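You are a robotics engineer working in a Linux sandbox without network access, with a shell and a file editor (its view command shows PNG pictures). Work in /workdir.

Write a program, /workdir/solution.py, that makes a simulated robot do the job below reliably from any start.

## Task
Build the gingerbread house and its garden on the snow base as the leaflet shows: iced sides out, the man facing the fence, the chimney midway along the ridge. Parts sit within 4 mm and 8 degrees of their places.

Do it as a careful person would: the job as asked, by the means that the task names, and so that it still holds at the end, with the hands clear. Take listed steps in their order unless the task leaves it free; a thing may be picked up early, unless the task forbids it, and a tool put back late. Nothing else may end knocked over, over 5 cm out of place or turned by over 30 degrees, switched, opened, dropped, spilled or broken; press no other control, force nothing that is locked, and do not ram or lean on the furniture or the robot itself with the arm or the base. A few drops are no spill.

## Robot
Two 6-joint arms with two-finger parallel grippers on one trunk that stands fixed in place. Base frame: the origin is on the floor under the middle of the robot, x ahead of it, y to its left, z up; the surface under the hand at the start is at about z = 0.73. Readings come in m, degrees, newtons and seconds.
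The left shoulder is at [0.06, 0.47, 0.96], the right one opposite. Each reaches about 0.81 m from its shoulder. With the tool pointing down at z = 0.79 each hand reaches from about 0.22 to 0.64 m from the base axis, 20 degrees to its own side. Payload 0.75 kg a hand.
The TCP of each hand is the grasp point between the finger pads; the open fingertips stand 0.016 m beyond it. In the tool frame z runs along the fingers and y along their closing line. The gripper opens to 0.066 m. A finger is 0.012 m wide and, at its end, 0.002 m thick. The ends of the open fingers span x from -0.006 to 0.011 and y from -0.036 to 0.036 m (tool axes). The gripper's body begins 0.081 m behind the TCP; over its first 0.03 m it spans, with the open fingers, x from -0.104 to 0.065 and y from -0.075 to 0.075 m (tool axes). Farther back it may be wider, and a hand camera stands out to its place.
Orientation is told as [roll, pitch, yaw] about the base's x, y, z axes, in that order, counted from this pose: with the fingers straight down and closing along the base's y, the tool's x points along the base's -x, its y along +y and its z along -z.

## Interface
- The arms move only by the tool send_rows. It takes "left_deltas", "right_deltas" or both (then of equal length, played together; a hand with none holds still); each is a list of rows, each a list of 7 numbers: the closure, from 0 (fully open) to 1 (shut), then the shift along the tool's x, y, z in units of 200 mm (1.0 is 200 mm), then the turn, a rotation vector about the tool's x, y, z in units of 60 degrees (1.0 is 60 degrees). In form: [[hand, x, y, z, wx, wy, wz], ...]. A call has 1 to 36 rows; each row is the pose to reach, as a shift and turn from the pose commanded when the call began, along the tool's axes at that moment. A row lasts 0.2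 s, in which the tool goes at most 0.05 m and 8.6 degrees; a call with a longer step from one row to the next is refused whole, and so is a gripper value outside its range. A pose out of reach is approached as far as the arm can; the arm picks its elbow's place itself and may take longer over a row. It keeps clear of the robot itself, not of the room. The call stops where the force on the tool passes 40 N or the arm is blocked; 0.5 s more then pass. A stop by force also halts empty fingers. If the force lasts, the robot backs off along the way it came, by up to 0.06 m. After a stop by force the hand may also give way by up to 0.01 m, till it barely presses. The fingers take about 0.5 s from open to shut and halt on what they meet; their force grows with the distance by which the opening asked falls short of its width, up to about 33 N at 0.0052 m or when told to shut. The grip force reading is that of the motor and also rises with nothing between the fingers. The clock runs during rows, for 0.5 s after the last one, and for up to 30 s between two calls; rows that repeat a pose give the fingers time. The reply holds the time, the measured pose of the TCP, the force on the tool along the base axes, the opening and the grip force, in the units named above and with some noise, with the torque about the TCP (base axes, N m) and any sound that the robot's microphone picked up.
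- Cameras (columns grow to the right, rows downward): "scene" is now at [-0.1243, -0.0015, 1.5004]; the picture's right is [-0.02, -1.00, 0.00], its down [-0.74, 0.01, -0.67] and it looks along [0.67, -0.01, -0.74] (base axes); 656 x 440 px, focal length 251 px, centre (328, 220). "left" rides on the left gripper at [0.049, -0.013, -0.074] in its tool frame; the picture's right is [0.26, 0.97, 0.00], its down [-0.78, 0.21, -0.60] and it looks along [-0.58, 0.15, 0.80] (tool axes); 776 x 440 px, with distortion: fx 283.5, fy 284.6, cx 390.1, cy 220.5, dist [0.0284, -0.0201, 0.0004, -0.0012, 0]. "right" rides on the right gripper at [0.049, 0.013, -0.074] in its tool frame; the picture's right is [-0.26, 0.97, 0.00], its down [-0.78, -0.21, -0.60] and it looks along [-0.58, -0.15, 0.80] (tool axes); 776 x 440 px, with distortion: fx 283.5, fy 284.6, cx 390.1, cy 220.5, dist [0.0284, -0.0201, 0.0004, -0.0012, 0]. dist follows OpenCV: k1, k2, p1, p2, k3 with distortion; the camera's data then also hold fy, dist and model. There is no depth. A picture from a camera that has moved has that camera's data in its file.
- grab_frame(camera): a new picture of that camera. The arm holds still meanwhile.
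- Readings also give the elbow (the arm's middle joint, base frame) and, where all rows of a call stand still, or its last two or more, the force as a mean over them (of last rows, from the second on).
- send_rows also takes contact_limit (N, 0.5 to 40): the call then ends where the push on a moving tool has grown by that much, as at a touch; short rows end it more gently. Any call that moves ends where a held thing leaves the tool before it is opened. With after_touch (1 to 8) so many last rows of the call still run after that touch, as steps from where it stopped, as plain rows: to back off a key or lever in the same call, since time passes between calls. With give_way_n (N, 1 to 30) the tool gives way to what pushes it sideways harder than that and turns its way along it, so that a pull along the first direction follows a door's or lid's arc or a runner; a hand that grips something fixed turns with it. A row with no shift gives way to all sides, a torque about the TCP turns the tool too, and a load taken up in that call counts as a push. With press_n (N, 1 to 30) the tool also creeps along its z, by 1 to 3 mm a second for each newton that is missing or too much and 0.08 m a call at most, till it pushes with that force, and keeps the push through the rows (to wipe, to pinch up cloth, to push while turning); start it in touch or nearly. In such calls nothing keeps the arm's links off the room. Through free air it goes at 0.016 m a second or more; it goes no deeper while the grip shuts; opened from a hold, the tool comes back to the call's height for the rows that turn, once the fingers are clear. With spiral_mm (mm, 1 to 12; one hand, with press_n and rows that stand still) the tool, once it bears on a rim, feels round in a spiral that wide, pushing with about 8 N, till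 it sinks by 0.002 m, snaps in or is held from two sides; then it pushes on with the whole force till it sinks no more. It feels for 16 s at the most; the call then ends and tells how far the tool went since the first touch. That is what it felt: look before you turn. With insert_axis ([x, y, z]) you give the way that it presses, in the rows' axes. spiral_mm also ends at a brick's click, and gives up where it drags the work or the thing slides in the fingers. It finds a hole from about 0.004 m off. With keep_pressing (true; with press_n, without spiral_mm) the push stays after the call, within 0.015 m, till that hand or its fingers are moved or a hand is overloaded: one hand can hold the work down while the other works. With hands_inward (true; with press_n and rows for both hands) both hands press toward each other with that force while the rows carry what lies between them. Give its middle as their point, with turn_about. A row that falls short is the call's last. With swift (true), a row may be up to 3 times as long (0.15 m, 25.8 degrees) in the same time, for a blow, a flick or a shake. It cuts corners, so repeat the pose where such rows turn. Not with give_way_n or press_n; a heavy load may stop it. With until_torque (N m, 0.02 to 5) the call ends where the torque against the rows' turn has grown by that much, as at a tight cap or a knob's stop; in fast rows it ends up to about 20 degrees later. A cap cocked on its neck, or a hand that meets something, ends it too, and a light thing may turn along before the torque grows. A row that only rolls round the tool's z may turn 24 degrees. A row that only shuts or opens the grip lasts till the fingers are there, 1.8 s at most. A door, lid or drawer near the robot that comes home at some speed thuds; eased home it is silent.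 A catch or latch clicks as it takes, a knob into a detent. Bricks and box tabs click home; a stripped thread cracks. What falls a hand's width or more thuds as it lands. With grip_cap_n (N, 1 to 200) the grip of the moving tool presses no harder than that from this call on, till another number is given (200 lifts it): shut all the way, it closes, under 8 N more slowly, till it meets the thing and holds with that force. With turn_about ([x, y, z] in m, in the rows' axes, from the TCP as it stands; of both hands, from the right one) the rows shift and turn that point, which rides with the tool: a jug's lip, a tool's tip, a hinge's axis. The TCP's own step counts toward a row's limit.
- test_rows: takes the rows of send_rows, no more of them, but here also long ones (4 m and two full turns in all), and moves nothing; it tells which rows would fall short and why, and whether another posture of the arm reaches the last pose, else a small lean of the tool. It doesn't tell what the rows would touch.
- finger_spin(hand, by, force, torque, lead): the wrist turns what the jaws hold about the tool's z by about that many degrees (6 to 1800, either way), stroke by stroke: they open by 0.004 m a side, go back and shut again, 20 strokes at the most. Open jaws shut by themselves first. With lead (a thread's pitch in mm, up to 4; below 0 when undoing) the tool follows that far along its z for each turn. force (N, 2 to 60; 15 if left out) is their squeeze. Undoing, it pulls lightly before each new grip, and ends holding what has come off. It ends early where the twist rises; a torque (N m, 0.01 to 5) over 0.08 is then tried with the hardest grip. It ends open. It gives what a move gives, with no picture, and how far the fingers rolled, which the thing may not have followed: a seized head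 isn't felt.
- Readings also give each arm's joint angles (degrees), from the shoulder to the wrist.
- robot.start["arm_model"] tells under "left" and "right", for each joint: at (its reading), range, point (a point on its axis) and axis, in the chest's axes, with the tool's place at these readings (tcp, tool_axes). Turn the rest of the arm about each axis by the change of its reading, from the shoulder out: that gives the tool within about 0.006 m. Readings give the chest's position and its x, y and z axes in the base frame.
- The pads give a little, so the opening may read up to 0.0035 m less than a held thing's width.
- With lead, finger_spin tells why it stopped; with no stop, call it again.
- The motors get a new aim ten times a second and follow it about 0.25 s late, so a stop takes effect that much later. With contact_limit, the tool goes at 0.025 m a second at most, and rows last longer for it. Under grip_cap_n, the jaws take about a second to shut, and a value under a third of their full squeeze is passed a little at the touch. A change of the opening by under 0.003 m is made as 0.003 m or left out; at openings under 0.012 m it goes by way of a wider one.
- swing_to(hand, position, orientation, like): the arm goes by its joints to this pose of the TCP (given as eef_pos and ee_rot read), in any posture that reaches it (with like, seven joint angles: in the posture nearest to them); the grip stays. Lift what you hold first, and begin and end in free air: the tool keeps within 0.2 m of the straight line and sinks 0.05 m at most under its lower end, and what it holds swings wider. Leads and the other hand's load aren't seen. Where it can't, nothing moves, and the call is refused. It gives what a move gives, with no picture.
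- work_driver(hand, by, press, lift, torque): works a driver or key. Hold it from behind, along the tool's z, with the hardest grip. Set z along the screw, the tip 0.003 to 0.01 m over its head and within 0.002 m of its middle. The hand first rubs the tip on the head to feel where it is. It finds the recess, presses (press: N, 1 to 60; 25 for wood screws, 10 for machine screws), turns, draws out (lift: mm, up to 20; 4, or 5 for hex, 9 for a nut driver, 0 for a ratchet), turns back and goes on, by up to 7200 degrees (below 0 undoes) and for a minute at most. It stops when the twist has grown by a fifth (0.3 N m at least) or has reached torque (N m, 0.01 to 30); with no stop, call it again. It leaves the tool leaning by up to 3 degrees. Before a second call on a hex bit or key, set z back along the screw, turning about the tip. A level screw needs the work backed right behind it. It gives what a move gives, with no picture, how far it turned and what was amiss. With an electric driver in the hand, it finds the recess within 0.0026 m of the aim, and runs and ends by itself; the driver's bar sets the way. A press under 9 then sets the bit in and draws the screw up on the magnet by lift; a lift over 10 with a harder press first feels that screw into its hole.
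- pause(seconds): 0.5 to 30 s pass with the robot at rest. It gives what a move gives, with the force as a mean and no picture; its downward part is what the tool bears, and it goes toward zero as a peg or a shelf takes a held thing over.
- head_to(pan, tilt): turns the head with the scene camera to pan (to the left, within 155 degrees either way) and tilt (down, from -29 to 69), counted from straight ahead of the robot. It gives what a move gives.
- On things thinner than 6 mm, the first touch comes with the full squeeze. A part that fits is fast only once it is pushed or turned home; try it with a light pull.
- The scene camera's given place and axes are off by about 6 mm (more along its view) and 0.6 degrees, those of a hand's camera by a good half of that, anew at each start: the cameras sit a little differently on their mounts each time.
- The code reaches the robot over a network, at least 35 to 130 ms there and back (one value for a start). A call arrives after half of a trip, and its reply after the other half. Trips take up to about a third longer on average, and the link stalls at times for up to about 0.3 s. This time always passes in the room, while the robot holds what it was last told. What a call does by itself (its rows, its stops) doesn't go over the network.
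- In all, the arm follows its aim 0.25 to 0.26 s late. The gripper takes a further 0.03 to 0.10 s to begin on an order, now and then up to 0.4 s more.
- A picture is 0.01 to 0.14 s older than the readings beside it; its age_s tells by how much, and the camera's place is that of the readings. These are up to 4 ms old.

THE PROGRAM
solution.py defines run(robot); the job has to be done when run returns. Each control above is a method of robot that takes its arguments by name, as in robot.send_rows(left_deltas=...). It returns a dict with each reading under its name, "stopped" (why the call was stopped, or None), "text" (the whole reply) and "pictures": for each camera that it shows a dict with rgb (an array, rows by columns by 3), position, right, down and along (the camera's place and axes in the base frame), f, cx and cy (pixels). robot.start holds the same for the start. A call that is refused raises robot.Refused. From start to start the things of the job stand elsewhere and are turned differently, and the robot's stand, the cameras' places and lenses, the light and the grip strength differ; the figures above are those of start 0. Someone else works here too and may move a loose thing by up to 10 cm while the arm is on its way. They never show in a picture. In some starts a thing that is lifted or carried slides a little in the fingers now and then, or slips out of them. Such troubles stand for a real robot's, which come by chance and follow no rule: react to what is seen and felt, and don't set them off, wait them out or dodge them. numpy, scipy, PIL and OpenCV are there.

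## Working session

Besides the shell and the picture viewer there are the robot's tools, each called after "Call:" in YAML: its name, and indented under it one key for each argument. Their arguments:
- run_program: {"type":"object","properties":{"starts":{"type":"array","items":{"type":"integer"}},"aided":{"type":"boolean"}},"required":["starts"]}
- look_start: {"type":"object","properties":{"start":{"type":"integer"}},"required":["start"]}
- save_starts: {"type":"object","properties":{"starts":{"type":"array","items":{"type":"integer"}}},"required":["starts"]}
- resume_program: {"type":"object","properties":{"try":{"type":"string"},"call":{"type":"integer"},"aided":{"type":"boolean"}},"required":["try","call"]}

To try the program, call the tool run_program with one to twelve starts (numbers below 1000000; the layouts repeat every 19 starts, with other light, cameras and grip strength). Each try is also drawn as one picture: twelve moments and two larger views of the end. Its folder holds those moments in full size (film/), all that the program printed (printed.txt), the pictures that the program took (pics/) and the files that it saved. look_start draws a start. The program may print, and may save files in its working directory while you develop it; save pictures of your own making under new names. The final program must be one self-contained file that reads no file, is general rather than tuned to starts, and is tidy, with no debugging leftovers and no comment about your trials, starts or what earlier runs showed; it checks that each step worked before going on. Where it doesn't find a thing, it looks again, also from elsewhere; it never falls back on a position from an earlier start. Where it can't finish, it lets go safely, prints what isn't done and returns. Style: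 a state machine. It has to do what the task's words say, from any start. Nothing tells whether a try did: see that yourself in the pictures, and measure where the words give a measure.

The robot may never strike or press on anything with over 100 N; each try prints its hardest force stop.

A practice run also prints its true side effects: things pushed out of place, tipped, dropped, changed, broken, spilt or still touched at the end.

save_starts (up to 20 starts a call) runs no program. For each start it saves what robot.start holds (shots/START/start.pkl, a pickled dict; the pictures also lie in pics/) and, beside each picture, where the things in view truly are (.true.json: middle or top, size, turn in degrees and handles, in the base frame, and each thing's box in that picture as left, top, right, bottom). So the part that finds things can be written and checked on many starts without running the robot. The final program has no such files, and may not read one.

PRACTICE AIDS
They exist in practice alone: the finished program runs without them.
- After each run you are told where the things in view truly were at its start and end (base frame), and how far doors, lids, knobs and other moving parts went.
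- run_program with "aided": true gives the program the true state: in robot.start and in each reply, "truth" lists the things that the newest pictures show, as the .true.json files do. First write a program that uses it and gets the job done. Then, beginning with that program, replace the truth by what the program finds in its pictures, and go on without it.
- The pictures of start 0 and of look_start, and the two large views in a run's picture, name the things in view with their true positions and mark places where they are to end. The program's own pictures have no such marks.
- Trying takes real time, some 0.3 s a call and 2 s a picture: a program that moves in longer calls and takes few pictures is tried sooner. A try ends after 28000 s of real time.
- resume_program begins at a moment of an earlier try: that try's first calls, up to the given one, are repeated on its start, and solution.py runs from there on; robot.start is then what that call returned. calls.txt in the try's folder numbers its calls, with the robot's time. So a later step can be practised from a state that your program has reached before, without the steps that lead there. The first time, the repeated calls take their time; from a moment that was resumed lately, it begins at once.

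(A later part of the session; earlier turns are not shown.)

```bash
cd /workdir && cat src/a_geometry.py src/b_shapes.py
```

```text
"""Builds the gingerbread house and its garden on the snow base.

Lengths are in millimetres and poses are 4x4 matrices. A twist is a shift followed by a
rotation vector, in the axes of the frame that it moves.
"""
import cv2
import numpy as np
from scipy.spatial import ConvexHull
from scipy.spatial.transform import Rotation

# ---------------------------------------------------------------- geometry

X, Y, Z = np.eye(3)
HANDS = ("left", "right")


def pose(rotation=np.eye(3), position=(0, 0, 0)):
    m = np.eye(4)
    m[:3, :3], m[:3, 3] = rotation, position
    return m


def shift(x=0.0, y=0.0, z=0.0):
    return pose(position=(x, y, z))


def spin(vector):
    return cv2.Rodrigues(np.array(vector, float))[0]


def turn(axis, degrees):
    return pose(spin(np.radians(degrees) * np.asarray(axis, float)))


def turn_about(point, axis, degrees):
    return shift(*point) @ turn(axis, degrees) @ shift(*-np.asarray(point, float))


def inverse(m):
    return pose(m[:3, :3].T, -m[:3, :3].T @ m[:3, 3])


def carry(m, points):
    return np.asarray(points, float) @ m[:3, :3].T + m[:3, 3]


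def from_twist(twist):
    return pose(spin(twist[3:]), twist[:3])


def to_twist(m):
    return np.r_[m[:3, 3], Rotation.from_matrix(m[:3, :3]).as_rotvec()]


def adjoint(m):
    out = np.kron(np.eye(2), m[:3, :3])
    out[:3, 3:] = np.cross(m[:3, 3], m[:3, :3].T).T
    return out


def blend(a, b, share):
    return a @ from_twist(share * to_twist(inverse(a) @ b))


def gap(a, b):
    """Distance and angle (degrees) between two poses."""
    twist = to_twist(inverse(a) @ b)
    return np.linalg.norm(twist[:3]), np.degrees(np.linalg.norm(twist[3:]))


def heading(m):
    return np.degrees(np.arctan2(m[1, 0], m[0, 0]))


def wrap(degrees):
    return (degrees + 180) % 360 - 180


def unit(vectors):
    return vectors / np.maximum(np.linalg.norm(vectors, axis=-1, keepdims=True), 1e-9)


def spread(shifts, turns):
    """Covariance of a twist from standard deviations in millimetres and degrees."""
    return np.diag(np.r_[np.broadcast_to(shifts, 3), np.radians(np.broadcast_to(turns, 3))] ** 2)


# ---------------------------------------------------------------- the arms' kinematics

SHOULDER = {"left": np.array([60.0, 470, 960]), "right": np.array([60.0, -470, 960])}
JOINT_SIGNS = {"left": np.array([-1, 1, 1, -1, 1, -1]), "right": np.ones(6)}
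UPPER_ARM, FOREARM, WRIST_TO_TCP = np.array([59.55, 0, 300]), 300.0, 199.7
JOINT_LOW = np.radians([-120, -100, 22, -165, 14, -170])
JOINT_HIGH = np.radians([120, 68, 165, 165, 122, 170])
FINGERS_DOWN = np.diag([-1.0, 1, -1])
FULL_OPENING = 66.0


def chain(hand, q):
    """The tool's pose, and a point on and the direction of each joint's axis."""
    frames = [spin(Z * q[0])]
    for axis, angle in zip((Y, Y, Z, Y, Z), q[1:]):
        frames.append(frames[-1] @ spin(axis * angle))
    elbow = SHOULDER[hand] + frames[1] @ UPPER_ARM
    wrist = elbow + frames[2][:, 2] * FOREARM
    points = np.array([SHOULDER[hand]] * 2 + [elbow] + [wrist] * 3)
    axes = np.array([frame[:, k] for frame, k in zip(frames, (2, 1, 1, 2, 1, 2))])
    return pose(frames[5], wrist + frames[5][:, 2] * WRIST_TO_TCP), points, axes


def forward(hand, q):
    return chain(hand, q)[0]


def joint_twists(hand, q):
    """The twist of the tool, in the room's axes, for a unit turn of each joint."""
    _, points, axes = chain(hand, q)
    return np.r_[np.cross(points, axes).T, axes.T]


def backward(hand, tool):
    """The joint angles for a pose of the tool, or None beyond the arm's length."""
    wrist = tool[:3, 3] - tool[:3, 2] * WRIST_TO_TCP - SHOULDER[hand]
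    upper, kink = np.linalg.norm(UPPER_ARM), np.arctan2(UPPER_ARM[0], UPPER_ARM[2])
    cosine = (wrist @ wrist - upper ** 2 - FOREARM ** 2) / (2 * upper * FOREARM)
    if abs(cosine) > 1:
        return None
    bend, waist = np.arccos(cosine), np.arctan2(wrist[1], wrist[0])
    lift = (np.arctan2(np.hypot(*wrist[:2]), wrist[2]) - kink
            - np.arctan2(FOREARM * np.sin(bend), upper + FOREARM * cosine))
    rest = (spin(Z * waist) @ spin(Y * (lift + bend + kink))).T @ tool[:3, :3]
    return np.array([waist, lift, bend + kink, np.arctan2(rest[1, 2], rest[0, 2]),
                     np.arccos(np.clip(rest[2, 2], -1, 1)), np.arctan2(rest[2, 1], -rest[2, 0])])


def joint_margin(q):
    """Degrees left to the nearest end of a joint's working range."""
    return -np.inf if q is None else np.degrees(min((q - JOINT_LOW).min(), (JOINT_HIGH - q).min()))


def camera_mount(hand):
    s = 1 if hand == "left" else -1
    axes = [[0.256 * s, -0.776, -0.5764], [0.9667, 0.2056 * s, 0.1527 * s], [0, -0.5963, 0.8028]]
    return pose(Rotation.from_matrix(axes).as_matrix(), (48.5, -12.8 * s, -73.9))


# ---------------------------------------------------------------- shapes

WOOD, MAT, WHITE, SHADE, SLOT, BROWN, GREEN, RED, PINK, YELLOW, BLACK = range(11)
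PALETTE = np.array([(145, 120, 85), (85, 92, 100), (165, 165, 162), (115, 115, 113), (60, 58, 58),
                    (115, 68, 42), (48, 92, 46), (130, 25, 32), (150, 105, 122), (170, 130, 35),
                    (28, 28, 28)], np.float32)


def rectangle(x, y, width, height):
    return np.array([(-1, -1), (1, -1), (1, 1), (-1, 1)]) * (width / 2, height / 2) + (x, y)


def arc(x, y, radius, first, last, count=9):
    angles = np.radians(np.linspace(first, last, count))
    return np.c_[np.cos(angles), np.sin(angles)] * radius + (x, y)


def disc(x, y, radius, count=16):
    return arc(x, y, radius, 0, 360, count + 1)[:-1]


def stroke(line, width):
    line = np.array(line, float)
    side = unit(np.gradient(line, axis=0)) @ [[0, 1], [-1, 0]] * width / 2
    return np.r_[line + side, (line - side)[::-1]]


def mirrored(*pieces):
    """An outline from its right half, given from the bottom to the top."""
    half = np.vstack(pieces)
    return np.r_[half, (half * (-1, 1))[half[:, 0] > 1e-6][::-1]]


def along_ring(ring, step):
    """Evenly spaced points and tangents along a closed outline."""
    points, tangents = [], []
    for a, b in zip(ring, np.roll(ring, -1, axis=0)):
        count = max(1, round(np.linalg.norm(b - a) / step))
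        points += [a + (b - a) * (k + 0.5) / count for k in range(count)]
        tangents += [(b - a) / count] * count
    return np.array(points), np.array(tangents)


def lifted(points, height):
    return np.c_[points, np.full(len(points), height)]


class Slab:
    """An outline with holes, extruded along z, with coloured marks on its upper face."""

    def __init__(self, outline, low, high, colour, holes=(), marks=(), both_faces=False,
                 flank=None, step=2.0):
        rings = [np.array(ring, float) for ring in (outline, *holes)]
        self.low, self.high, self.grain = low, high, step / 8
        self.corners = np.vstack(rings)
        self.sides = np.vstack([np.roll(ring, -1, axis=0) - ring for ring in rings])
        self.flanks = np.full(len(self.corners), colour if flank is None else SLOT)
        self.flanks[:len(rings[0])] = colour if flank is None else flank
        self.box = np.array([[*self.corners.min(0), low], [*self.corners.max(0), high]])
        blank = np.full(self.cell(self.box[1, :2])[::-1] + 3, -1, np.int16)
        voids = [(-1, hole) for hole in holes]
        self.upper = self.painted(blank, [(colour, outline), *marks, *voids])
        self.lower = self.upper if both_faces else self.painted(blank, [(colour, outline), *voids])
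        self.lines = []
        for ring in rings:
            self.add_line(ring, step, (low, high), False)
        for _, ring in marks:
            self.add_line(np.array(ring, float), step, (low, high)[not both_faces:], True)
        before = np.vstack([ring - np.roll(ring, 1, axis=0) for ring in rings])
        self.joints = np.stack([before, self.sides])
        self.levels = np.linspace(low, high, 2 * max(2, round((high - low) / step)) + 1)[1::2]

    def cell(self, points):
        return np.rint((points - self.box[0, :2]) / self.grain).astype(int) + 1

    def painted(self, blank, shapes):
        paint = blank.copy()
        for colour, ring in shapes:
            cells = (np.array(ring) - self.box[0, :2]) / self.grain + 1
            cv2.fillPoly(paint, [np.rint(cells * 16).astype(np.int32)], int(colour), shift=4)
        return paint

    def add_line(self, ring, step, heights, is_mark):
        points, tangents = along_ring(ring, step)
        self.lines += [(lifted(points, h), lifted(tangents, 0), is_mark) for h in heights]

    def edges(self, eye):
        """Points and tangents of the edges that may show from the eye."""
        found = []
        for points, tangents, is_mark in self.lines:
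            steep = np.abs(unit(eye - points)[:, 2]) > (0.3 if is_mark else -1)
            found.append((points[steep], tangents[steep]))
        sight = self.corners - eye[:2]
        facing = self.joints[..., 0] * sight[:, 1] - self.joints[..., 1] * sight[:, 0]
        rims = self.corners[facing[0] * facing[1] < 0]
        rise = np.tile(Z * (self.high - self.low) / len(self.levels), (len(rims), 1))
        found += [(lifted(rims, level), rise) for level in self.levels]
        return [np.vstack(column) for column in zip(*found)]

    def colour_at(self, paint, points):
        cells = np.clip(self.cell(points), 0, np.array(paint.shape[::-1]) - 1)
        return paint[cells[:, 1], cells[:, 0]]

    def hit(self, eye, rays):
        """How far along each ray the slab is met (or infinity), and its colour there."""
        depth, colour = np.full(len(rays), np.inf), np.zeros(len(rays), int)
        ends = (self.box - eye)[:, None] / np.where(np.abs(rays) < 1e-9, 1e-9, rays)
        enter, leave = ends.min(0), ends.max(0)
        near = np.flatnonzero((enter.max(1) <= leave.min(1)) & (leave.min(1) > 0))
        if len(near):
            flat, first, last = rays[near, :2], enter[near, 2], leave[near, 2]
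            face = self.colour_at(self.upper if eye[2] > self.low else self.lower,
                                  eye[:2] + flat * np.clip(first, -1e5, 1e5)[:, None])
            on_face = (face >= 0) & (first > 0)
            offset, sides = self.corners - eye[:2], self.sides
            slant = flat[:, :1] * sides[:, 1] - flat[:, 1:] * sides[:, 0] + 1e-12
            reach = (offset[:, 0] * sides[:, 1] - offset[:, 1] * sides[:, 0]) / slant
            share = (offset[:, 0] * flat[:, 1:] - offset[:, 1] * flat[:, :1]) / slant
            reach[(share < 0) | (share > 1) | (reach < np.maximum(first, 0)[:, None])
                  | (reach > last[:, None])] = np.inf
            depth[near] = np.where(on_face, first, reach.min(1))
            colour[near] = np.where(on_face, face, self.flanks[reach.argmin(1)])
        return depth, colour

    def cloud(self, step):
        """Points along the rims."""
        rim = np.vstack([corner + side * share for corner, side in zip(self.corners, self.sides)
                         for share in np.arange(0, 1, step / np.linalg.norm(side))])
        return np.vstack([lifted(rim, self.low), lifted(rim, self.high)]
                         + [lifted(self.corners, level) for level in self.levels[1::3]])


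class Ball:
    def __init__(self, radius, colour):
        self.radius, self.colour = radius, colour

    def edges(self, eye):
        toward, sine = unit(eye), self.radius / np.linalg.norm(eye)
        axes = np.linalg.svd(toward[None])[2][1:]
        points, tangents = along_ring(disc(0, 0, self.radius * np.sqrt(1 - sine ** 2), 48), 9)
        return points @ axes + toward * self.radius * sine, tangents @ axes

    def hit(self, eye, rays):
        square = (rays ** 2).sum(1)
        middle = -(rays @ eye) / square
        half = middle ** 2 - (eye @ eye - self.radius ** 2) / square
        depth = np.where((half > 0) & (middle > 0), middle - np.sqrt(np.abs(half)), np.inf)
        return depth, np.full(len(rays), self.colour)

    def cloud(self, step):
        grid = np.mgrid[-2:3, -2:3, -2:3].reshape(3, -1).T
        return unit(grid[np.abs(grid).max(1) == 2]) * self.radius


class Hull:
    """A convex solid. Seen by a camera, it is a piece of a gripper."""

    def __init__(self, points):
        hull = ConvexHull(np.array(points, float))
        self.corners = hull.points[hull.vertices]
        self.planes = np.unique(hull.equations.round(4), axis=0)
        ends = hull.points[hull.simplices]
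        along = [ends + share * (np.roll(ends, 1, axis=1) - ends) for share in (0, 0.25, 0.5, 0.75)]
        self.skin = hull.points if len(points) > 30 else np.unique(np.reshape(along, (-1, 3)).round(1), axis=0)

    def hit(self, eye, rays):
        slope = rays @ self.planes[:, :3].T + 1e-12
        reach = -(self.planes[:, :3] @ eye + self.planes[:, 3]) / slope
        enter = np.where(slope < 0, reach, -np.inf).max(1)
        leave = np.where(slope > 0, reach, np.inf).min(1)
        return np.where((enter < leave) & (enter > 0), enter, np.inf), np.full(len(rays), BLACK)

    def distance(self, points):
        return (points @ self.planes[:, :3].T + self.planes[:, 3]).max(1)


def section(z, xs, ys):
    return [(x, y, z) for x in xs for y in ys]


def block(xs, ys, zs):
    return Hull(section(zs[0], xs, ys) + section(zs[1], xs, ys))


def finger(side):
    cuts = [section(z, xs, side * np.array(ys)) for z, xs, ys in (
        (16, (-1.5, 8.9), (0.1, 0.9)), (-25, (-15.5, 16.6), (3.5, 19.6)),
        (-42, (-27, 29), (4.9, 27)), (-58, (-27, 29), (6, 27)), (-80, (-20, 20), (8, 27)))]
    return [Hull(cuts[0] + cuts[1]), Hull(sum(cuts[1:], []))]


class FingerTip(Hull):
    """A finger's end with its three sharp edges, by which a hand's camera is calibrated."""

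    def __init__(self, side, opening):
        near = np.array([8.86, side * (opening / 2 + 0.2), 16])
        far = np.array([-1.51, side * (opening / 2 + 0.07), 16])
        outer, inner = np.array([0.187, side * 0.469, -1]), np.array([-0.334, side * 0.085, -1])
        super().__init__([near, far, near + 50 * outer, far + 50 * inner, near + (9, side * 4.3, -50)])
        runs = ((near, outer, range(3, 25)), (far, inner, range(2, 36)), (near, (far - near) / 10, range(2, 9)))
        self.points = np.array([start + k * way for start, way, steps in runs for k in steps])
        self.tangents = np.array([way for _, way, steps in runs for _ in steps])

    def edges(self, eye):
        return self.points, self.tangents


FINGERS = {side: finger(side) for side in (-1, 1)}
PALM = [block((-22, 20), (-76, 76), (-105, -76)), block((-38, 30), (-30, 30), (-140, -80)),
        block((20, 68), (-36, 36), (-105, -68)), block((-120, -38), (-25, 25), (-142, -88)),
        block((-36, 36), (-36, 36), (-235, -140))]

# A plate's x runs across it, its y up and its z out of the iced face.


def plate(outline, colour=BROWN, **details):
    return [Slab(outline, -3, 3, colour, **details)]


def tab(half):
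    return [(half - 2, -11), (half, -7), (half, 0)]


def wall_shape():
    outline = mirrored(tab(26), [(56, 0), (56, 66), (46.2, 66), (44.2, 62), (44.2, 33), (35.8, 33),
                                 (35.8, 62), (33.8, 66)])
    marks = [(WHITE, disc(x, 8.7, 2, 8)) for x in range(-30, 31, 10)]
    for x in (-16, 16):
        marks.append((WHITE, rectangle(x, 34, 20, 24)))
        marks += [(YELLOW, rectangle(x + a, 34 + b, 7, 9)) for a in (-4.5, 4.5) for b in (-5.5, 5.5)]
    return plate(outline, marks=marks)


def gable_shape(front):
    down, out = np.array([1, -1]) / np.sqrt(2), np.array([1, 1]) / np.sqrt(2)
    peg = [(0, 118) + a * down + b * out
           for a, b in ((57, 0), (57, 6), (55, 10), (39, 10), (37, 6), (37, 0))]
    door = [arc(0, 31, 14, 90, 0, 7), [(14, 0)]] if front else []
    outline = mirrored(*door, [(38.8, 0), (40.8, 4), (40.8, 33), (49.2, 33), (49.2, 4), (51.2, 0),
                               (60, 0), (60, 58)], peg, [(0, 118)])
    marks = [(WHITE, stroke([(s * 35.5, 75), (0, 110)], 2.6)) for s in (-1, 1)]
    if front:
        marks.append((WHITE, stroke(np.vstack([(17.3, 3), arc(0, 31, 17.3, 0, 180, 13), (-17.3, 3)]), 2.4)))
        marks.append((RED, mirrored([(0, 64.3), (3, 68)], arc(5.5, 78, 5.6, -40, 140, 7), [(0, 79.5)])))
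        marks += [(GREEN, disc(x, y, 3.2, 8)) for x in (-28, 28) for y in (11, 25, 39, 53)]
    else:
        marks += [(WHITE, disc(0, 72, 13, 24)), (YELLOW, disc(0, 72, 11, 24)),
                  (WHITE, rectangle(0, 72, 24, 2.2)), (WHITE, rectangle(0, 72, 2.2, 24))]
    return plate(outline, marks=marks)


def roof_shape():
    holes = [rectangle(x, 45, 8.4, 21.6) for x in (-40, 40)]
    marks = [(RED, disc(x, 76, 3.5, 10)) for x in (-48, -34, 34, 48)]
    for row in range(4):
        marks += [(WHITE, stroke(arc(x, 66 - 16 * row, 9, 180, 360), 2))
                  for x in (range(-45, 46, 18) if row % 2 else range(-36, 37, 18))]
    return plate(rectangle(0, 46, 116, 92), holes=holes, marks=marks)


def tree_shape(forked):
    tiers = [(28, 0), (28, 3), (17.5, 21), (21.5, 21), (11.5, 40), (15, 40)]
    marks = [(WHITE, disc(s * x, y, 2.2, 8)) for s in (-1, 1) for x, y in ((18, 7), (12, 27), (9, 45))]
    if forked:
        outline = mirrored(tab(14), tiers, [(8, 55), (6, 55), (4.2, 51), (4.2, 28)])
    else:
        outline = mirrored([(4.2, 28.5), (4.2, 4), (6.2, 0)], tiers, [(0, 72)])
        marks.append((YELLOW, disc(0, 58, 3, 10)))
    return plate(outline, GREEN, marks=marks, both_faces=True)


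def man_shape():
    outline = mirrored(tab(9), [(14, 0), (14, 8), (9, 17), (9, 27)], arc(14.5, 32, 5, -90, 90, 5),
                       [(7, 37)], arc(0, 46.5, 9.5, -50, 90, 8))
    marks = [(WHITE, rectangle(x, 32, 2, 8)) for x in (-14, 14)]
    marks += [(RED, disc(0, y, 2.2, 8)) for y in (23.5, 32)]
    marks += [(WHITE, disc(x, 50, 1.5, 8)) for x in (-3.5, 3.5)]
    marks.append((WHITE, stroke(arc(0, 46.8, 5.2, 205, 335, 6), 1.7)))
    return plate(outline, marks=marks)


def fence_shape():
    outline = mirrored(tab(22), [(32.5, 0)], [(32.5 - 6.5 * k, (26, 33)[k % 2]) for k in range(6)])
    marks = [(WHITE, rectangle(x, 16.2, 3.3, 25.5)) for x in range(-26, 27, 13)]
    return plate(outline, marks=marks + [(WHITE, rectangle(0, 16, 61, 3.3))])


def chimney_shape():
    joints = [(0, 39.7, 30, 3.6), (0, 30.8, 30, 1.8), (0, 21.8, 30, 1.8), (0, 26, 1.8, 9),
              (-8, 35, 1.8, 9), (8, 35, 1.8, 9)]
    return [Slab(mirrored([(0, 13), (13, 0), (16, 0), (16, 42)]), -12, 12, BROWN,
                 marks=[(WHITE, rectangle(*joint)) for joint in joints], both_faces=True)]


def lollipop_shape():
    """Its origin is the middle of the ball and its stick runs along -z."""
    return [Ball(11, RED), Slab(disc(0, 0, 11.5, 32), -3, 3, WHITE), Slab(disc(0, 0, 2), -58, -10, WHITE)]


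def base_shape():
    outline = mirrored(arc(123, -97, 15, -90, 0, 6), arc(123, 97, 15, 0, 90, 6))
    holes, marks = [rectangle(-36, -52, 19.6, 8)], []
    for s in (-1, 1):
        holes += [rectangle(s * 45, 35, 8, 53.6), rectangle(s * 102, -40, 29.6, 8),
                  rectangle(s * 56, -95, 45.6, 8), disc(s * 108, 70, 2.7, 8)]
        marks += [(RED, disc(s * 108, 70, 8)), (WHITE, disc(s * 108, 70, 4))]
    marks += [(PINK, disc(2 * (-1) ** k, -22 - 19 * k, 7)) for k in range(5)]
    return [Slab(outline, -12, 0, WHITE, holes, marks, flank=SHADE, step=2.5),
            Slab(outline, -16, -12, RED, step=4)]


def rack_shape(length, width, slots):
    return [Slab(rectangle(0, 0, length, width), -14, 0, WHITE, slots, flank=SHADE, step=3)]
```

```bash
cd /workdir && cat src/c_vision.py src/d_belief.py src/e_world.py
```

```text
# ---------------------------------------------------------------- vision

LOG_OFFSET = 12.0
TONE_MIX = np.array([[0.2, 0.3, 0.1], [1, -1, 0], [0, 0.7, -0.7]], np.float32)


def tone(rgb):
    """Brightness, redness and yellowness on a log scale: differences don't depend on the light."""
    return np.log(rgb + LOG_OFFSET) @ TONE_MIX.T


TONES = tone(PALETTE)


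class View:
    """A picture with its lens."""

    def __init__(self, picture):
        self.rgb = np.asarray(picture["rgb"], np.float32)
        self.size = np.array(self.rgb.shape[1::-1])
        self.focal = np.array([picture["f"], picture.get("fy", picture["f"])])
        self.centre = np.array([picture["cx"], picture["cy"]])
        self.lens = np.array(picture.get("dist", np.zeros(5)), float)
        axes = np.array([picture["right"], picture["down"], picture["along"]]).T
        self.stated = pose(Rotation.from_matrix(axes).as_matrix(), np.array(picture["position"]) * 1000)
        self.tones, self.slopes = tone(self.rgb), {}

    def pixels(self, points):
        x, y = np.moveaxis(points[..., :2] / np.maximum(points[..., 2:], 1e-3), -1, 0)
        k1, k2, p1, p2, k3 = self.lens
        r2 = np.minimum(x * x + y * y, 3.0)
        scale = 1 + r2 * (k1 + r2 * (k2 + r2 * k3))
        bent = (x * scale + 2 * p1 * x * y + p2 * (r2 + 2 * x * x),
                y * scale + 2 * p2 * x * y + p1 * (r2 + 2 * y * y))
        return np.stack(bent, -1) * self.focal + self.centre

    def rays(self, pixels):
        rays = lifted((pixels - self.centre) / self.focal, 1)
        for _ in range(4):
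            rays[:, :2] += (pixels - self.pixels(rays)) / self.focal
        return rays

    def inside(self, pixels, margin=5):
        return ((pixels > margin) & (pixels < self.size - 1 - margin)).all(-1)

    def sample(self, pixels):
        pixels = pixels.astype(np.float32)
        return cv2.remap(self.rgb, pixels[..., 0], pixels[..., 1], cv2.INTER_CUBIC,
                         borderMode=cv2.BORDER_REPLICATE).clip(0, 255)

    def slope(self, blur):
        """Gradients of the tones, scaled so that a step reads as its height."""
        if blur not in self.slopes:
            soft = cv2.GaussianBlur(self.tones, (0, 0), blur) * np.float32(np.hypot(blur, 1) * 2.5 / 8)
            both = np.dstack([cv2.Sobel(soft, cv2.CV_32F, *order) for order in ((1, 0), (0, 1))])
            both[[0, -1]] = both[:, [0, -1]] = 0
            self.slopes[blur] = both.reshape(-1, 6)
        return self.slopes[blur]


def cast(rays, solids):
    """Depth, colour and solid's index along each ray; solids are (pose in the camera, pieces)."""
    depth, colour, index = np.full(len(rays), np.inf), np.full(len(rays), WOOD), np.full(len(rays), -1)
    for k, (place, pieces) in enumerate(solids):
        eye, local = inverse(place)[:3, 3], rays @ place[:3, :3]
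        for piece in pieces:
            reach, paint = piece.hit(eye, local)
            nearer = reach < depth
            depth[nearer], colour[nearer], index[nearer] = reach[nearer], paint[nearer], k
    return depth, colour, index


class Outline:
    """The edges of one thing that a view should show, with the colours on either side."""

    def __init__(self, view, place, pieces, others, limit=450):
        self.view = view
        found = [piece.edges(inverse(place)[:3, 3]) for piece in pieces]
        self.points, self.tangents = (np.vstack(column) for column in zip(*found))
        seen = carry(place, self.points)
        pixels, _, length = self.project(place)
        self.keep((seen[:, 2] > 20) & (np.abs(seen[:, :2]).max(1) < 1.7 * seen[:, 2])
                  & view.inside(pixels) & (length > 0.15))
        stride = max(1, len(self.points) / limit / 2)
        self.keep(np.arange(0, len(self.points) - 0.5, stride).astype(int))
        pixels, normals, length = self.project(place)
        offsets = np.array([0, -0.9, 0.9, -2.6, 2.6])[:, None, None]
        rays = view.rays((pixels + offsets * normals).reshape(-1, 2))
        depth, colour, index = (a.reshape(5, -1) for a in cast(rays, [(place, pieces)] + others))
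        contrast, own = TONES[colour[2]] - TONES[colour[1]], np.where(index[1] == 0, 0, 1)
        shown = (depth[0] > carry(place, self.points)[:, 2] - 1.0) & (index[1:3] == 0).any(0)
        shown &= (np.linalg.norm(contrast, axis=1) > 0.15) & ~((colour == BLACK) & (index > 0)).any(0)
        plain = (colour[1] == colour[3]) & (colour[2] == colour[4])
        self.keep(shown)
        self.contrast, self.side = contrast[shown], own[shown]
        self.colour = colour[1 + own, np.arange(len(own))][shown]
        self.weight = (np.minimum(length * stride / 10, 1) * np.where(plain, 1, 0.35))[shown]

    def keep(self, chosen):
        self.points, self.tangents = self.points[chosen], self.tangents[chosen]

    def project(self, place):
        pixels = self.view.pixels(carry(place, self.points))
        along = (self.view.pixels(carry(place, self.points + self.tangents * 0.01)) - pixels) * 100
        return pixels, unit(along) @ [[0, 1], [-1, 0]], np.linalg.norm(along, axis=1)

    def motion(self, place):
        """How each point's pixel moves with a twist of the thing."""
        steps = np.diag([0.01] * 3 + [1e-4] * 3)
        still = self.view.pixels(carry(place, self.points))
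        return np.stack([(self.view.pixels(carry(place @ from_twist(step), self.points)) - still)
                         / step.sum() for step in steps], -1)

    def search(self, place, prior, rng, effort=1.0):
        """The twist within the prior that best lays the edges on the picture's, and its score."""
        few = np.linspace(0, len(self.points) - 1, min(len(self.points), 160)).astype(int)
        pixels, normals, _ = (a[few] for a in self.project(place))
        motion, contrast, weight = self.motion(place)[few], self.contrast[few], self.weight[few]
        wanted = contrast / np.maximum((contrast ** 2).sum(1, keepdims=True), 0.05)
        wanted = (normals[:, :, None] * wanted[:, None]).reshape(-1, 6).astype(np.float32)
        root, flat = np.linalg.cholesky(prior), motion.reshape(-1, 6)
        sway = np.linalg.svd(flat @ root, compute_uv=False) / np.sqrt(len(few))
        if sway[0] < 0.8:
            return np.zeros(6), 0.0
        extent = np.linalg.norm(pixels.std(0))
        blurs = [b for b in (5, 3, 1.8) if b < min(sway[0] / 2.5, extent / 7)] + [1, 1]
        count = int(np.clip(60 * np.prod(np.maximum(sway / blurs[0], 1)), 400, 12000) * effort)
        guesses = np.r_[np.zeros((1, 6)), rng.normal(size=(count, 6)) * 1.2]
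        stiffness = (flat @ root).T @ (flat @ root) / len(few)
        for k, blur in enumerate(blurs + [0.6]):
            if k:
                jitter = np.linalg.cholesky(np.linalg.inv(2 * np.eye(6) + stiffness * 2.5 / blur ** 2))
                guesses = np.r_[guesses, np.repeat(guesses, 20, 0)
                                + rng.normal(size=(20 * len(guesses), 6)) @ jitter.T]
            moved = (guesses @ (flat @ root).T).reshape(len(guesses), -1, 2) + pixels
            cells = np.clip(np.rint(moved), 0, self.view.size - 1).astype(np.int32)
            slopes = self.view.slope(max(blur, 1))[cells[..., 1] * self.view.size[0] + cells[..., 0]]
            score = np.einsum("gpc,pc->gp", slopes, wanted).clip(-0.3, 0.8) @ weight / weight.sum()
            score -= 0.004 * (guesses ** 2).sum(1)
            best = np.argsort(-score)[:max(8, int(48 * effort) >> k // 2)]
            guesses = guesses[best]
        return root @ guesses[0], score[best[0]]

    def measure(self, place, span):
        """How far along its normal each edge is seen, and whether it looks as it should."""
        pixels, normals, _ = self.project(place)
        steps = np.arange(-span - 2, span + 2.01, 0.5)
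        profile = self.view.sample(pixels[:, None] + steps[:, None] * normals[:, None])
        direction = unit(self.contrast)
        mix = direction @ TONE_MIX / (profile.mean(1) + LOG_OFFSET)
        level = np.einsum("psc,pc->ps", profile, mix)
        rise = (level[:, 4:] + level[:, 3:-1] - level[:, 1:-3] - level[:, :-4])[:, 1:-1]
        peaks = (rise[:, 1:-1] >= rise[:, :-2]) & (rise[:, 1:-1] > rise[:, 2:])
        favour = np.exp(-0.7 * (steps[4:-4] / span) ** 2)
        at, rows = (np.where(peaks, rise[:, 1:-1], 0) * favour).argmax(1), np.arange(len(pixels))
        before, top, after = (rise[rows, at + k] for k in range(3))
        offset = steps[at + 4] + 0.25 * (before - after) / np.minimum(before - 2 * top + after, -1e-6)
        sides = tone(np.stack([profile[rows, at + 1], profile[rows, at + 7]]))
        step = ((sides[1] - sides[0]) * direction).sum(1)
        tint = np.abs(sides[self.side, rows, 1] - TONES[self.colour, 1])
        good = (peaks[rows, at] & (step > np.clip(0.25 * np.linalg.norm(self.contrast, axis=1), 0.05, 0.2))
                & (tint < 0.3 + 0.5 * np.abs(TONES[self.colour, 1])) & self.view.inside(pixels, 2))
        return offset, normals, good


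class Match:
    """The pose of a thing in a camera's frame, fitted to the picture's edges."""

    def __init__(self, view, expected, prior, pieces, others, rng, effort=1.0):
        self.place, self.prior, self.covariance = expected, prior, prior
        self.quality = self.support = self.merit = self.surprise = 0.0
        self.outline = Outline(view, expected, pieces, others)
        self.expected_support = self.outline.weight.sum()
        if len(self.outline.points) < 8:
            return
        self.place = expected @ from_twist(self.outline.search(expected, prior, rng, effort)[0])
        stiffness = np.linalg.inv(prior)
        for spans in ((3.5, 2.5), (2, 1.5)):
            outline = self.outline = Outline(view, self.place, pieces, others)
            if len(outline.points) < 8:
                return
            for span in spans:
                offset, normals, good = outline.measure(self.place, span)
                slope = np.einsum("pi,pij->pj", normals, outline.motion(self.place))
                away, step = to_twist(inverse(expected) @ self.place), np.zeros(6)
                for scale in np.array([1, 0.6, 0.4, 0.3, 0.3]) * span:
                    miss = offset - slope @ step
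                    weight = outline.weight * good / (1 + (miss / scale) ** 2) ** 2 / 0.3 ** 2
                    information = (slope.T * weight) @ slope + stiffness
                    step = np.linalg.solve(information, (slope.T * weight) @ offset - stiffness @ away)
                self.place = self.place @ from_twist(step)
        self.fitting = good & (np.abs(offset - slope @ step) < 0.9)
        self.covariance, self.support = np.linalg.inv(information), outline.weight @ self.fitting
        self.quality = self.support / outline.weight.sum()
        self.merit = self.quality * np.sqrt(self.support)
        self.surprise = np.sqrt((away + step) @ stiffness @ (away + step))


# ---------------------------------------------------------------- what is believed to be where

class Belief:
    """One Kalman filter over the errors of the arms, the cameras and all things' places."""

    def __init__(self):
        self.frames, self.covariance = [], np.zeros((0, 0))

    def enrol(self, frame):
        self.frames.append(frame)
        self.covariance = np.pad(self.covariance, (0, 6))
        return slice(len(self.covariance) - 6, len(self.covariance))

    def loosen(self, frame, noise, memory=1.0):
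        self.covariance[frame.rows] *= memory
        self.covariance[:, frame.rows] *= memory
        self.covariance[frame.rows, frame.rows] += noise

    def link(self, observer, frame):
        """How all errors twist a frame, in its own axes, as the observer sees it."""
        return adjoint(inverse(frame.world())) @ (frame.influence() - observer.influence())

    def doubt(self, observer, frame):
        link = self.link(observer, frame)
        return link @ self.covariance @ link.T + spread(0.1, 0.04)

    def absorb(self, observer, frame, place, prior, posterior):
        """Takes in that the frame's place was refined from the prior to the posterior."""
        gain = self.covariance @ self.link(observer, frame).T @ np.linalg.inv(prior)
        for _ in range(3):
            errors = gain @ to_twist(inverse(inverse(observer.world()) @ frame.world()) @ place)
            for other in self.frames:
                other.correct(errors[other.rows])
        self.covariance -= gain @ (prior - posterior) @ gain.T
        self.covariance = (self.covariance + self.covariance.T) / 2


class Frame:
    """A pose that rides on a parent frame (or on the room) and is known within some spread."""

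    def __init__(self, belief, parent, local, doubt):
        self.belief, self.rows = belief, belief.enrol(self)
        self.settle(parent, local, doubt)

    def settle(self, parent, local, doubt, pivot=np.eye(4)):
        self.parent, self.local = parent, local
        self.belief.loosen(self, adjoint(pivot) @ doubt @ adjoint(pivot).T, memory=0.0)

    def world(self):
        return self.local if self.parent is None else self.parent.world() @ self.local

    def twists(self):
        return adjoint(self.world())

    def influence(self):
        out = np.zeros((6, len(self.belief.covariance))) if self.parent is None else self.parent.influence()
        out[:, self.rows] = self.twists()
        return out

    def correct(self, error):
        self.local = self.local @ from_twist(error)


class Joints(Frame):
    """An arm's end, by its joint readings and their unknown offsets."""

    def __init__(self, belief, hand):
        super().__init__(belief, None, np.eye(4), np.diag(np.radians([1.2, 2, 2.2, 2, 2.2, 2]) ** 2))
        self.hand, self.read, self.offset = hand, np.zeros(6), np.zeros(6)

    def world(self):
        return forward(self.hand, self.read + self.offset)

    def twists(self):
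        return joint_twists(self.hand, self.read + self.offset)

    def correct(self, error):
        self.offset = self.offset + error


class Thing(Frame):
    def __init__(self, belief, name, pieces, parent, local, doubt):
        super().__init__(belief, parent, local, doubt)
        self.name, self.pieces, self.located = name, pieces, True
        self.hull = Hull(np.vstack([piece.cloud(5.0) for piece in pieces]))
        self.middle = (self.hull.skin.min(0) + self.hull.skin.max(0)) / 2

    def centre(self):
        return carry(self.world(), self.middle)


# ---------------------------------------------------------------- the kit and its leaflet

def standing(x, y, z, yaw):
    """A plate on edge; at a yaw of 0 its iced face looks along -y."""
    return shift(x, y, z) @ turn(Z, yaw) @ turn(X, 90)


def on_slope(side):
    return standing(0, 35, 118, 90 * side) @ turn(X, -45) @ shift(0, -92, 3)


SHAPES = {"wall": wall_shape(), "front gable": gable_shape(True), "back gable": gable_shape(False),
          "roof": roof_shape(), "chimney": chimney_shape(), "forked tree": tree_shape(True),
          "pointed tree": tree_shape(False), "lollipop": lollipop_shape(), "man": man_shape(),
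          "fence": fence_shape()}

# The racks stand on the mat, and the parts are packed into them like this.
RACKS = {
    "plate rack": (shift(5, 300, 14), rack_shape(300, 150, [rectangle(x, 0, 8, 128) for x in range(-130, 131, 52)])),
    "garden rack": (shift(-10, -315, 14), rack_shape(250, 200, [rectangle(x, 0, 8, 180) for x in (-105, -40, 25)]
                                                  + [rectangle(90, 57, 8, 66)])),
    "block": (shift(147, -317.5, 24), [Slab(rectangle(0, 0, 24, 105), -24, 0, WHITE, flank=SHADE,
                                            holes=[disc(0, y, 2.7, 8) for y in (-32.5, 32.5)])])}
PACKING = [("wall", "plate rack", standing(-130, 0, -3, -90)), ("wall", "plate rack", standing(-78, 0, -3, -90)),
           ("roof", "plate rack", standing(-26, 0, -14, -90)), ("roof", "plate rack", standing(26, 0, -14, -90)),
           ("back gable", "plate rack", standing(78, 0, -14, -90)),
           ("front gable", "plate rack", standing(130, 0, -14, -90)),
           ("chimney", "garden rack", standing(95, -45, 0, -90)), ("man", "garden rack", standing(90, 57, -3, -90))]
for side in (-1, 1):
    PACKING += [("fence", "garden rack", standing(-105, 49 * side, -3, -90)),
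                ("forked tree", "garden rack", standing(-40, 45 * side, -3, -90)),
                ("pointed tree", "garden rack", standing(25, 45 * side, -14, -90)),
                ("lollipop", "block", shift(0, 32.5 * side, 34))]

TABLE_HEIGHT, MAT_SIZE, MAT_THICKNESS, BASE_THICKNESS = 730.0, (314, 842), 8.0, 16.0


FLEX = spread(0.7, 0.2)
TIP = np.array([3.7, 0, 16])


def lying(shifts, turns):
    """The spread of a thing that rests flat on a level top."""
    return spread((shifts, shifts, 0.2), (0.08, 0.08, turns))


def gripper(tool, opening):
    return [(tool, PALM)] + [(tool @ shift(y=side * opening / 2), FINGERS[side]) for side in (-1, 1)]


class Hand:
    """The frames of one hand, from its joints to its camera."""

    def __init__(self, belief, name):
        self.name, self.opening, self.held = name, FULL_OPENING, None
        self.joints = Joints(belief, name)
        self.tool = Frame(belief, self.joints, np.eye(4), FLEX)
        self.camera = Frame(belief, self.tool, camera_mount(name), spread((2, 2, 4.5), 0.25))

    def place_at(self, read):
        """Takes new joint readings; what was known of the arm's flex fades as it moves."""
        memory = np.exp(-np.linalg.norm(read - self.joints.read) / 1.5)
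        self.joints.read = read
        self.tool.local = from_twist(to_twist(self.tool.local) * memory)
        self.joints.belief.loosen(self.tool, FLEX * (1 - memory ** 2), memory)

    def solve(self, tool):
        """The joint readings at which the tool truly has this pose, or None."""
        q = backward(self.name, tool @ inverse(self.tool.local))
        return None if q is None else q - self.joints.offset

    def tool_at(self, read):
        return forward(self.name, read + self.joints.offset) @ self.tool.local


class World:
    """Everything on the table, and the looking that keeps its places up to date."""

    def __init__(self):
        self.belief, self.rng = Belief(), np.random.default_rng(0)
        self.hands = {name: Hand(self.belief, name) for name in HANDS}
        self.scene = Frame(self.belief, None, np.eye(4), spread(6, 0.6))
        top = TABLE_HEIGHT + MAT_THICKNESS
        mat = [Slab(rectangle(0, 0, *MAT_SIZE), -MAT_THICKNESS, 0, MAT, step=8)]
        self.mat = Thing(self.belief, "mat", mat, None, shift(470, 30, top), spread((70, 30, 3), (0.1, 0.1, 3)))
        self.base = Thing(self.belief, "base", base_shape(), self.mat, shift(z=BASE_THICKNESS), lying(80, 30))
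        self.racks = {name: Thing(self.belief, name, pieces, self.mat, local, lying(3, 1))
                      for name, (local, pieces) in RACKS.items()}
        self.parts = [Thing(self.belief, kind, SHAPES[kind], self.racks[rack], local, spread(0.8, 1.2))
                      for kind, rack, local in PACKING]
        self.things = [self.mat, self.base, *self.racks.values(), *self.parts]
        self.table, self.backdrop = (
            Thing(self.belief, name, [Slab(outline, -30, high, WOOD, step=80)], self.mat, np.eye(4), spread(0, 0))
            for name, outline, high in (("table", rectangle(0, 0, 900, 1500), -MAT_THICKNESS),
                                        ("backdrop", rectangle(MAT_SIZE[0] / 2 + 200, 0, 160, 1500), 260)))

    def other(self, hand):
        return next(other for other in self.hands.values() if other is not hand)

    def surroundings(self, camera, but=None):
        into = inverse(camera.world())
        solids = [(thing.world(), thing.pieces) for thing in self.things if thing is not but and thing.located]
        solids += [solid for hand in self.hands.values() for solid in gripper(hand.tool.world(), hand.opening)]
        return [(into @ place, pieces) for place, pieces in solids]

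    def match(self, view, camera, thing, slack=0.0):
        expected = inverse(camera.world()) @ thing.world()
        prior = self.belief.doubt(camera, thing) + slack
        return Match(view, expected, prior, thing.pieces, self.surroundings(camera, thing), self.rng)

    def observe(self, view, camera, thing, slacks=(0.0,), quality=0.5, support=8.0):
        """Refines a thing's place, and all that hangs on it, if the picture shows it.

        The slacks are ever wider allowances for its having moved since it was last seen.
        """
        best = None
        for slack in slacks:
            match = self.match(view, camera, thing, slack)
            match.accepted = match.quality >= quality and match.support >= support and match.surprise < 6
            if best is None or match.accepted and (not best.accepted or match.merit > 1.15 * best.merit):
                best, taken = match, slack
            if best.accepted and best.quality > 0.75 and best.surprise < 4 or best.expected_support < support:
                break
        if best.accepted:
            self.belief.loosen(thing, taken)
            self.belief.absorb(camera, thing, best.place, best.prior, best.covariance)
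        return best

    def hunt(self, view, camera, thing, guesses, doubt, **demands):
        """Tries guesses of a thing's place in the room, and observes it at the best of them."""
        matches = []
        for guess in guesses:
            thing.settle(self.mat, inverse(self.mat.world()) @ guess, doubt)
            matches.append((self.match(view, camera, thing), thing.local))
        best, guess = max(matches, key=lambda entry: entry[0].merit)
        found = to_twist(inverse(self.mat.world() @ guess) @ camera.world() @ best.place)
        thing.settle(self.mat, guess @ from_twist(doubt @ np.linalg.solve(best.prior, found)), doubt)
        thing.located = self.observe(view, camera, thing, **demands).accepted
        return thing.located

    def calibrate(self, view, hand):
        """Finds how the camera sits on the hand from the finger tips in its picture."""
        prior = self.belief.doubt(hand.camera, hand.tool)
        tips = [FingerTip(side, hand.opening) for side in (-1, 1)]
        match = Match(view, inverse(hand.camera.local), prior, tips, [], self.rng)
        if match.quality >= 0.6:
            self.belief.absorb(hand.camera, hand.tool, match.place, prior, match.covariance)
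        return match
```

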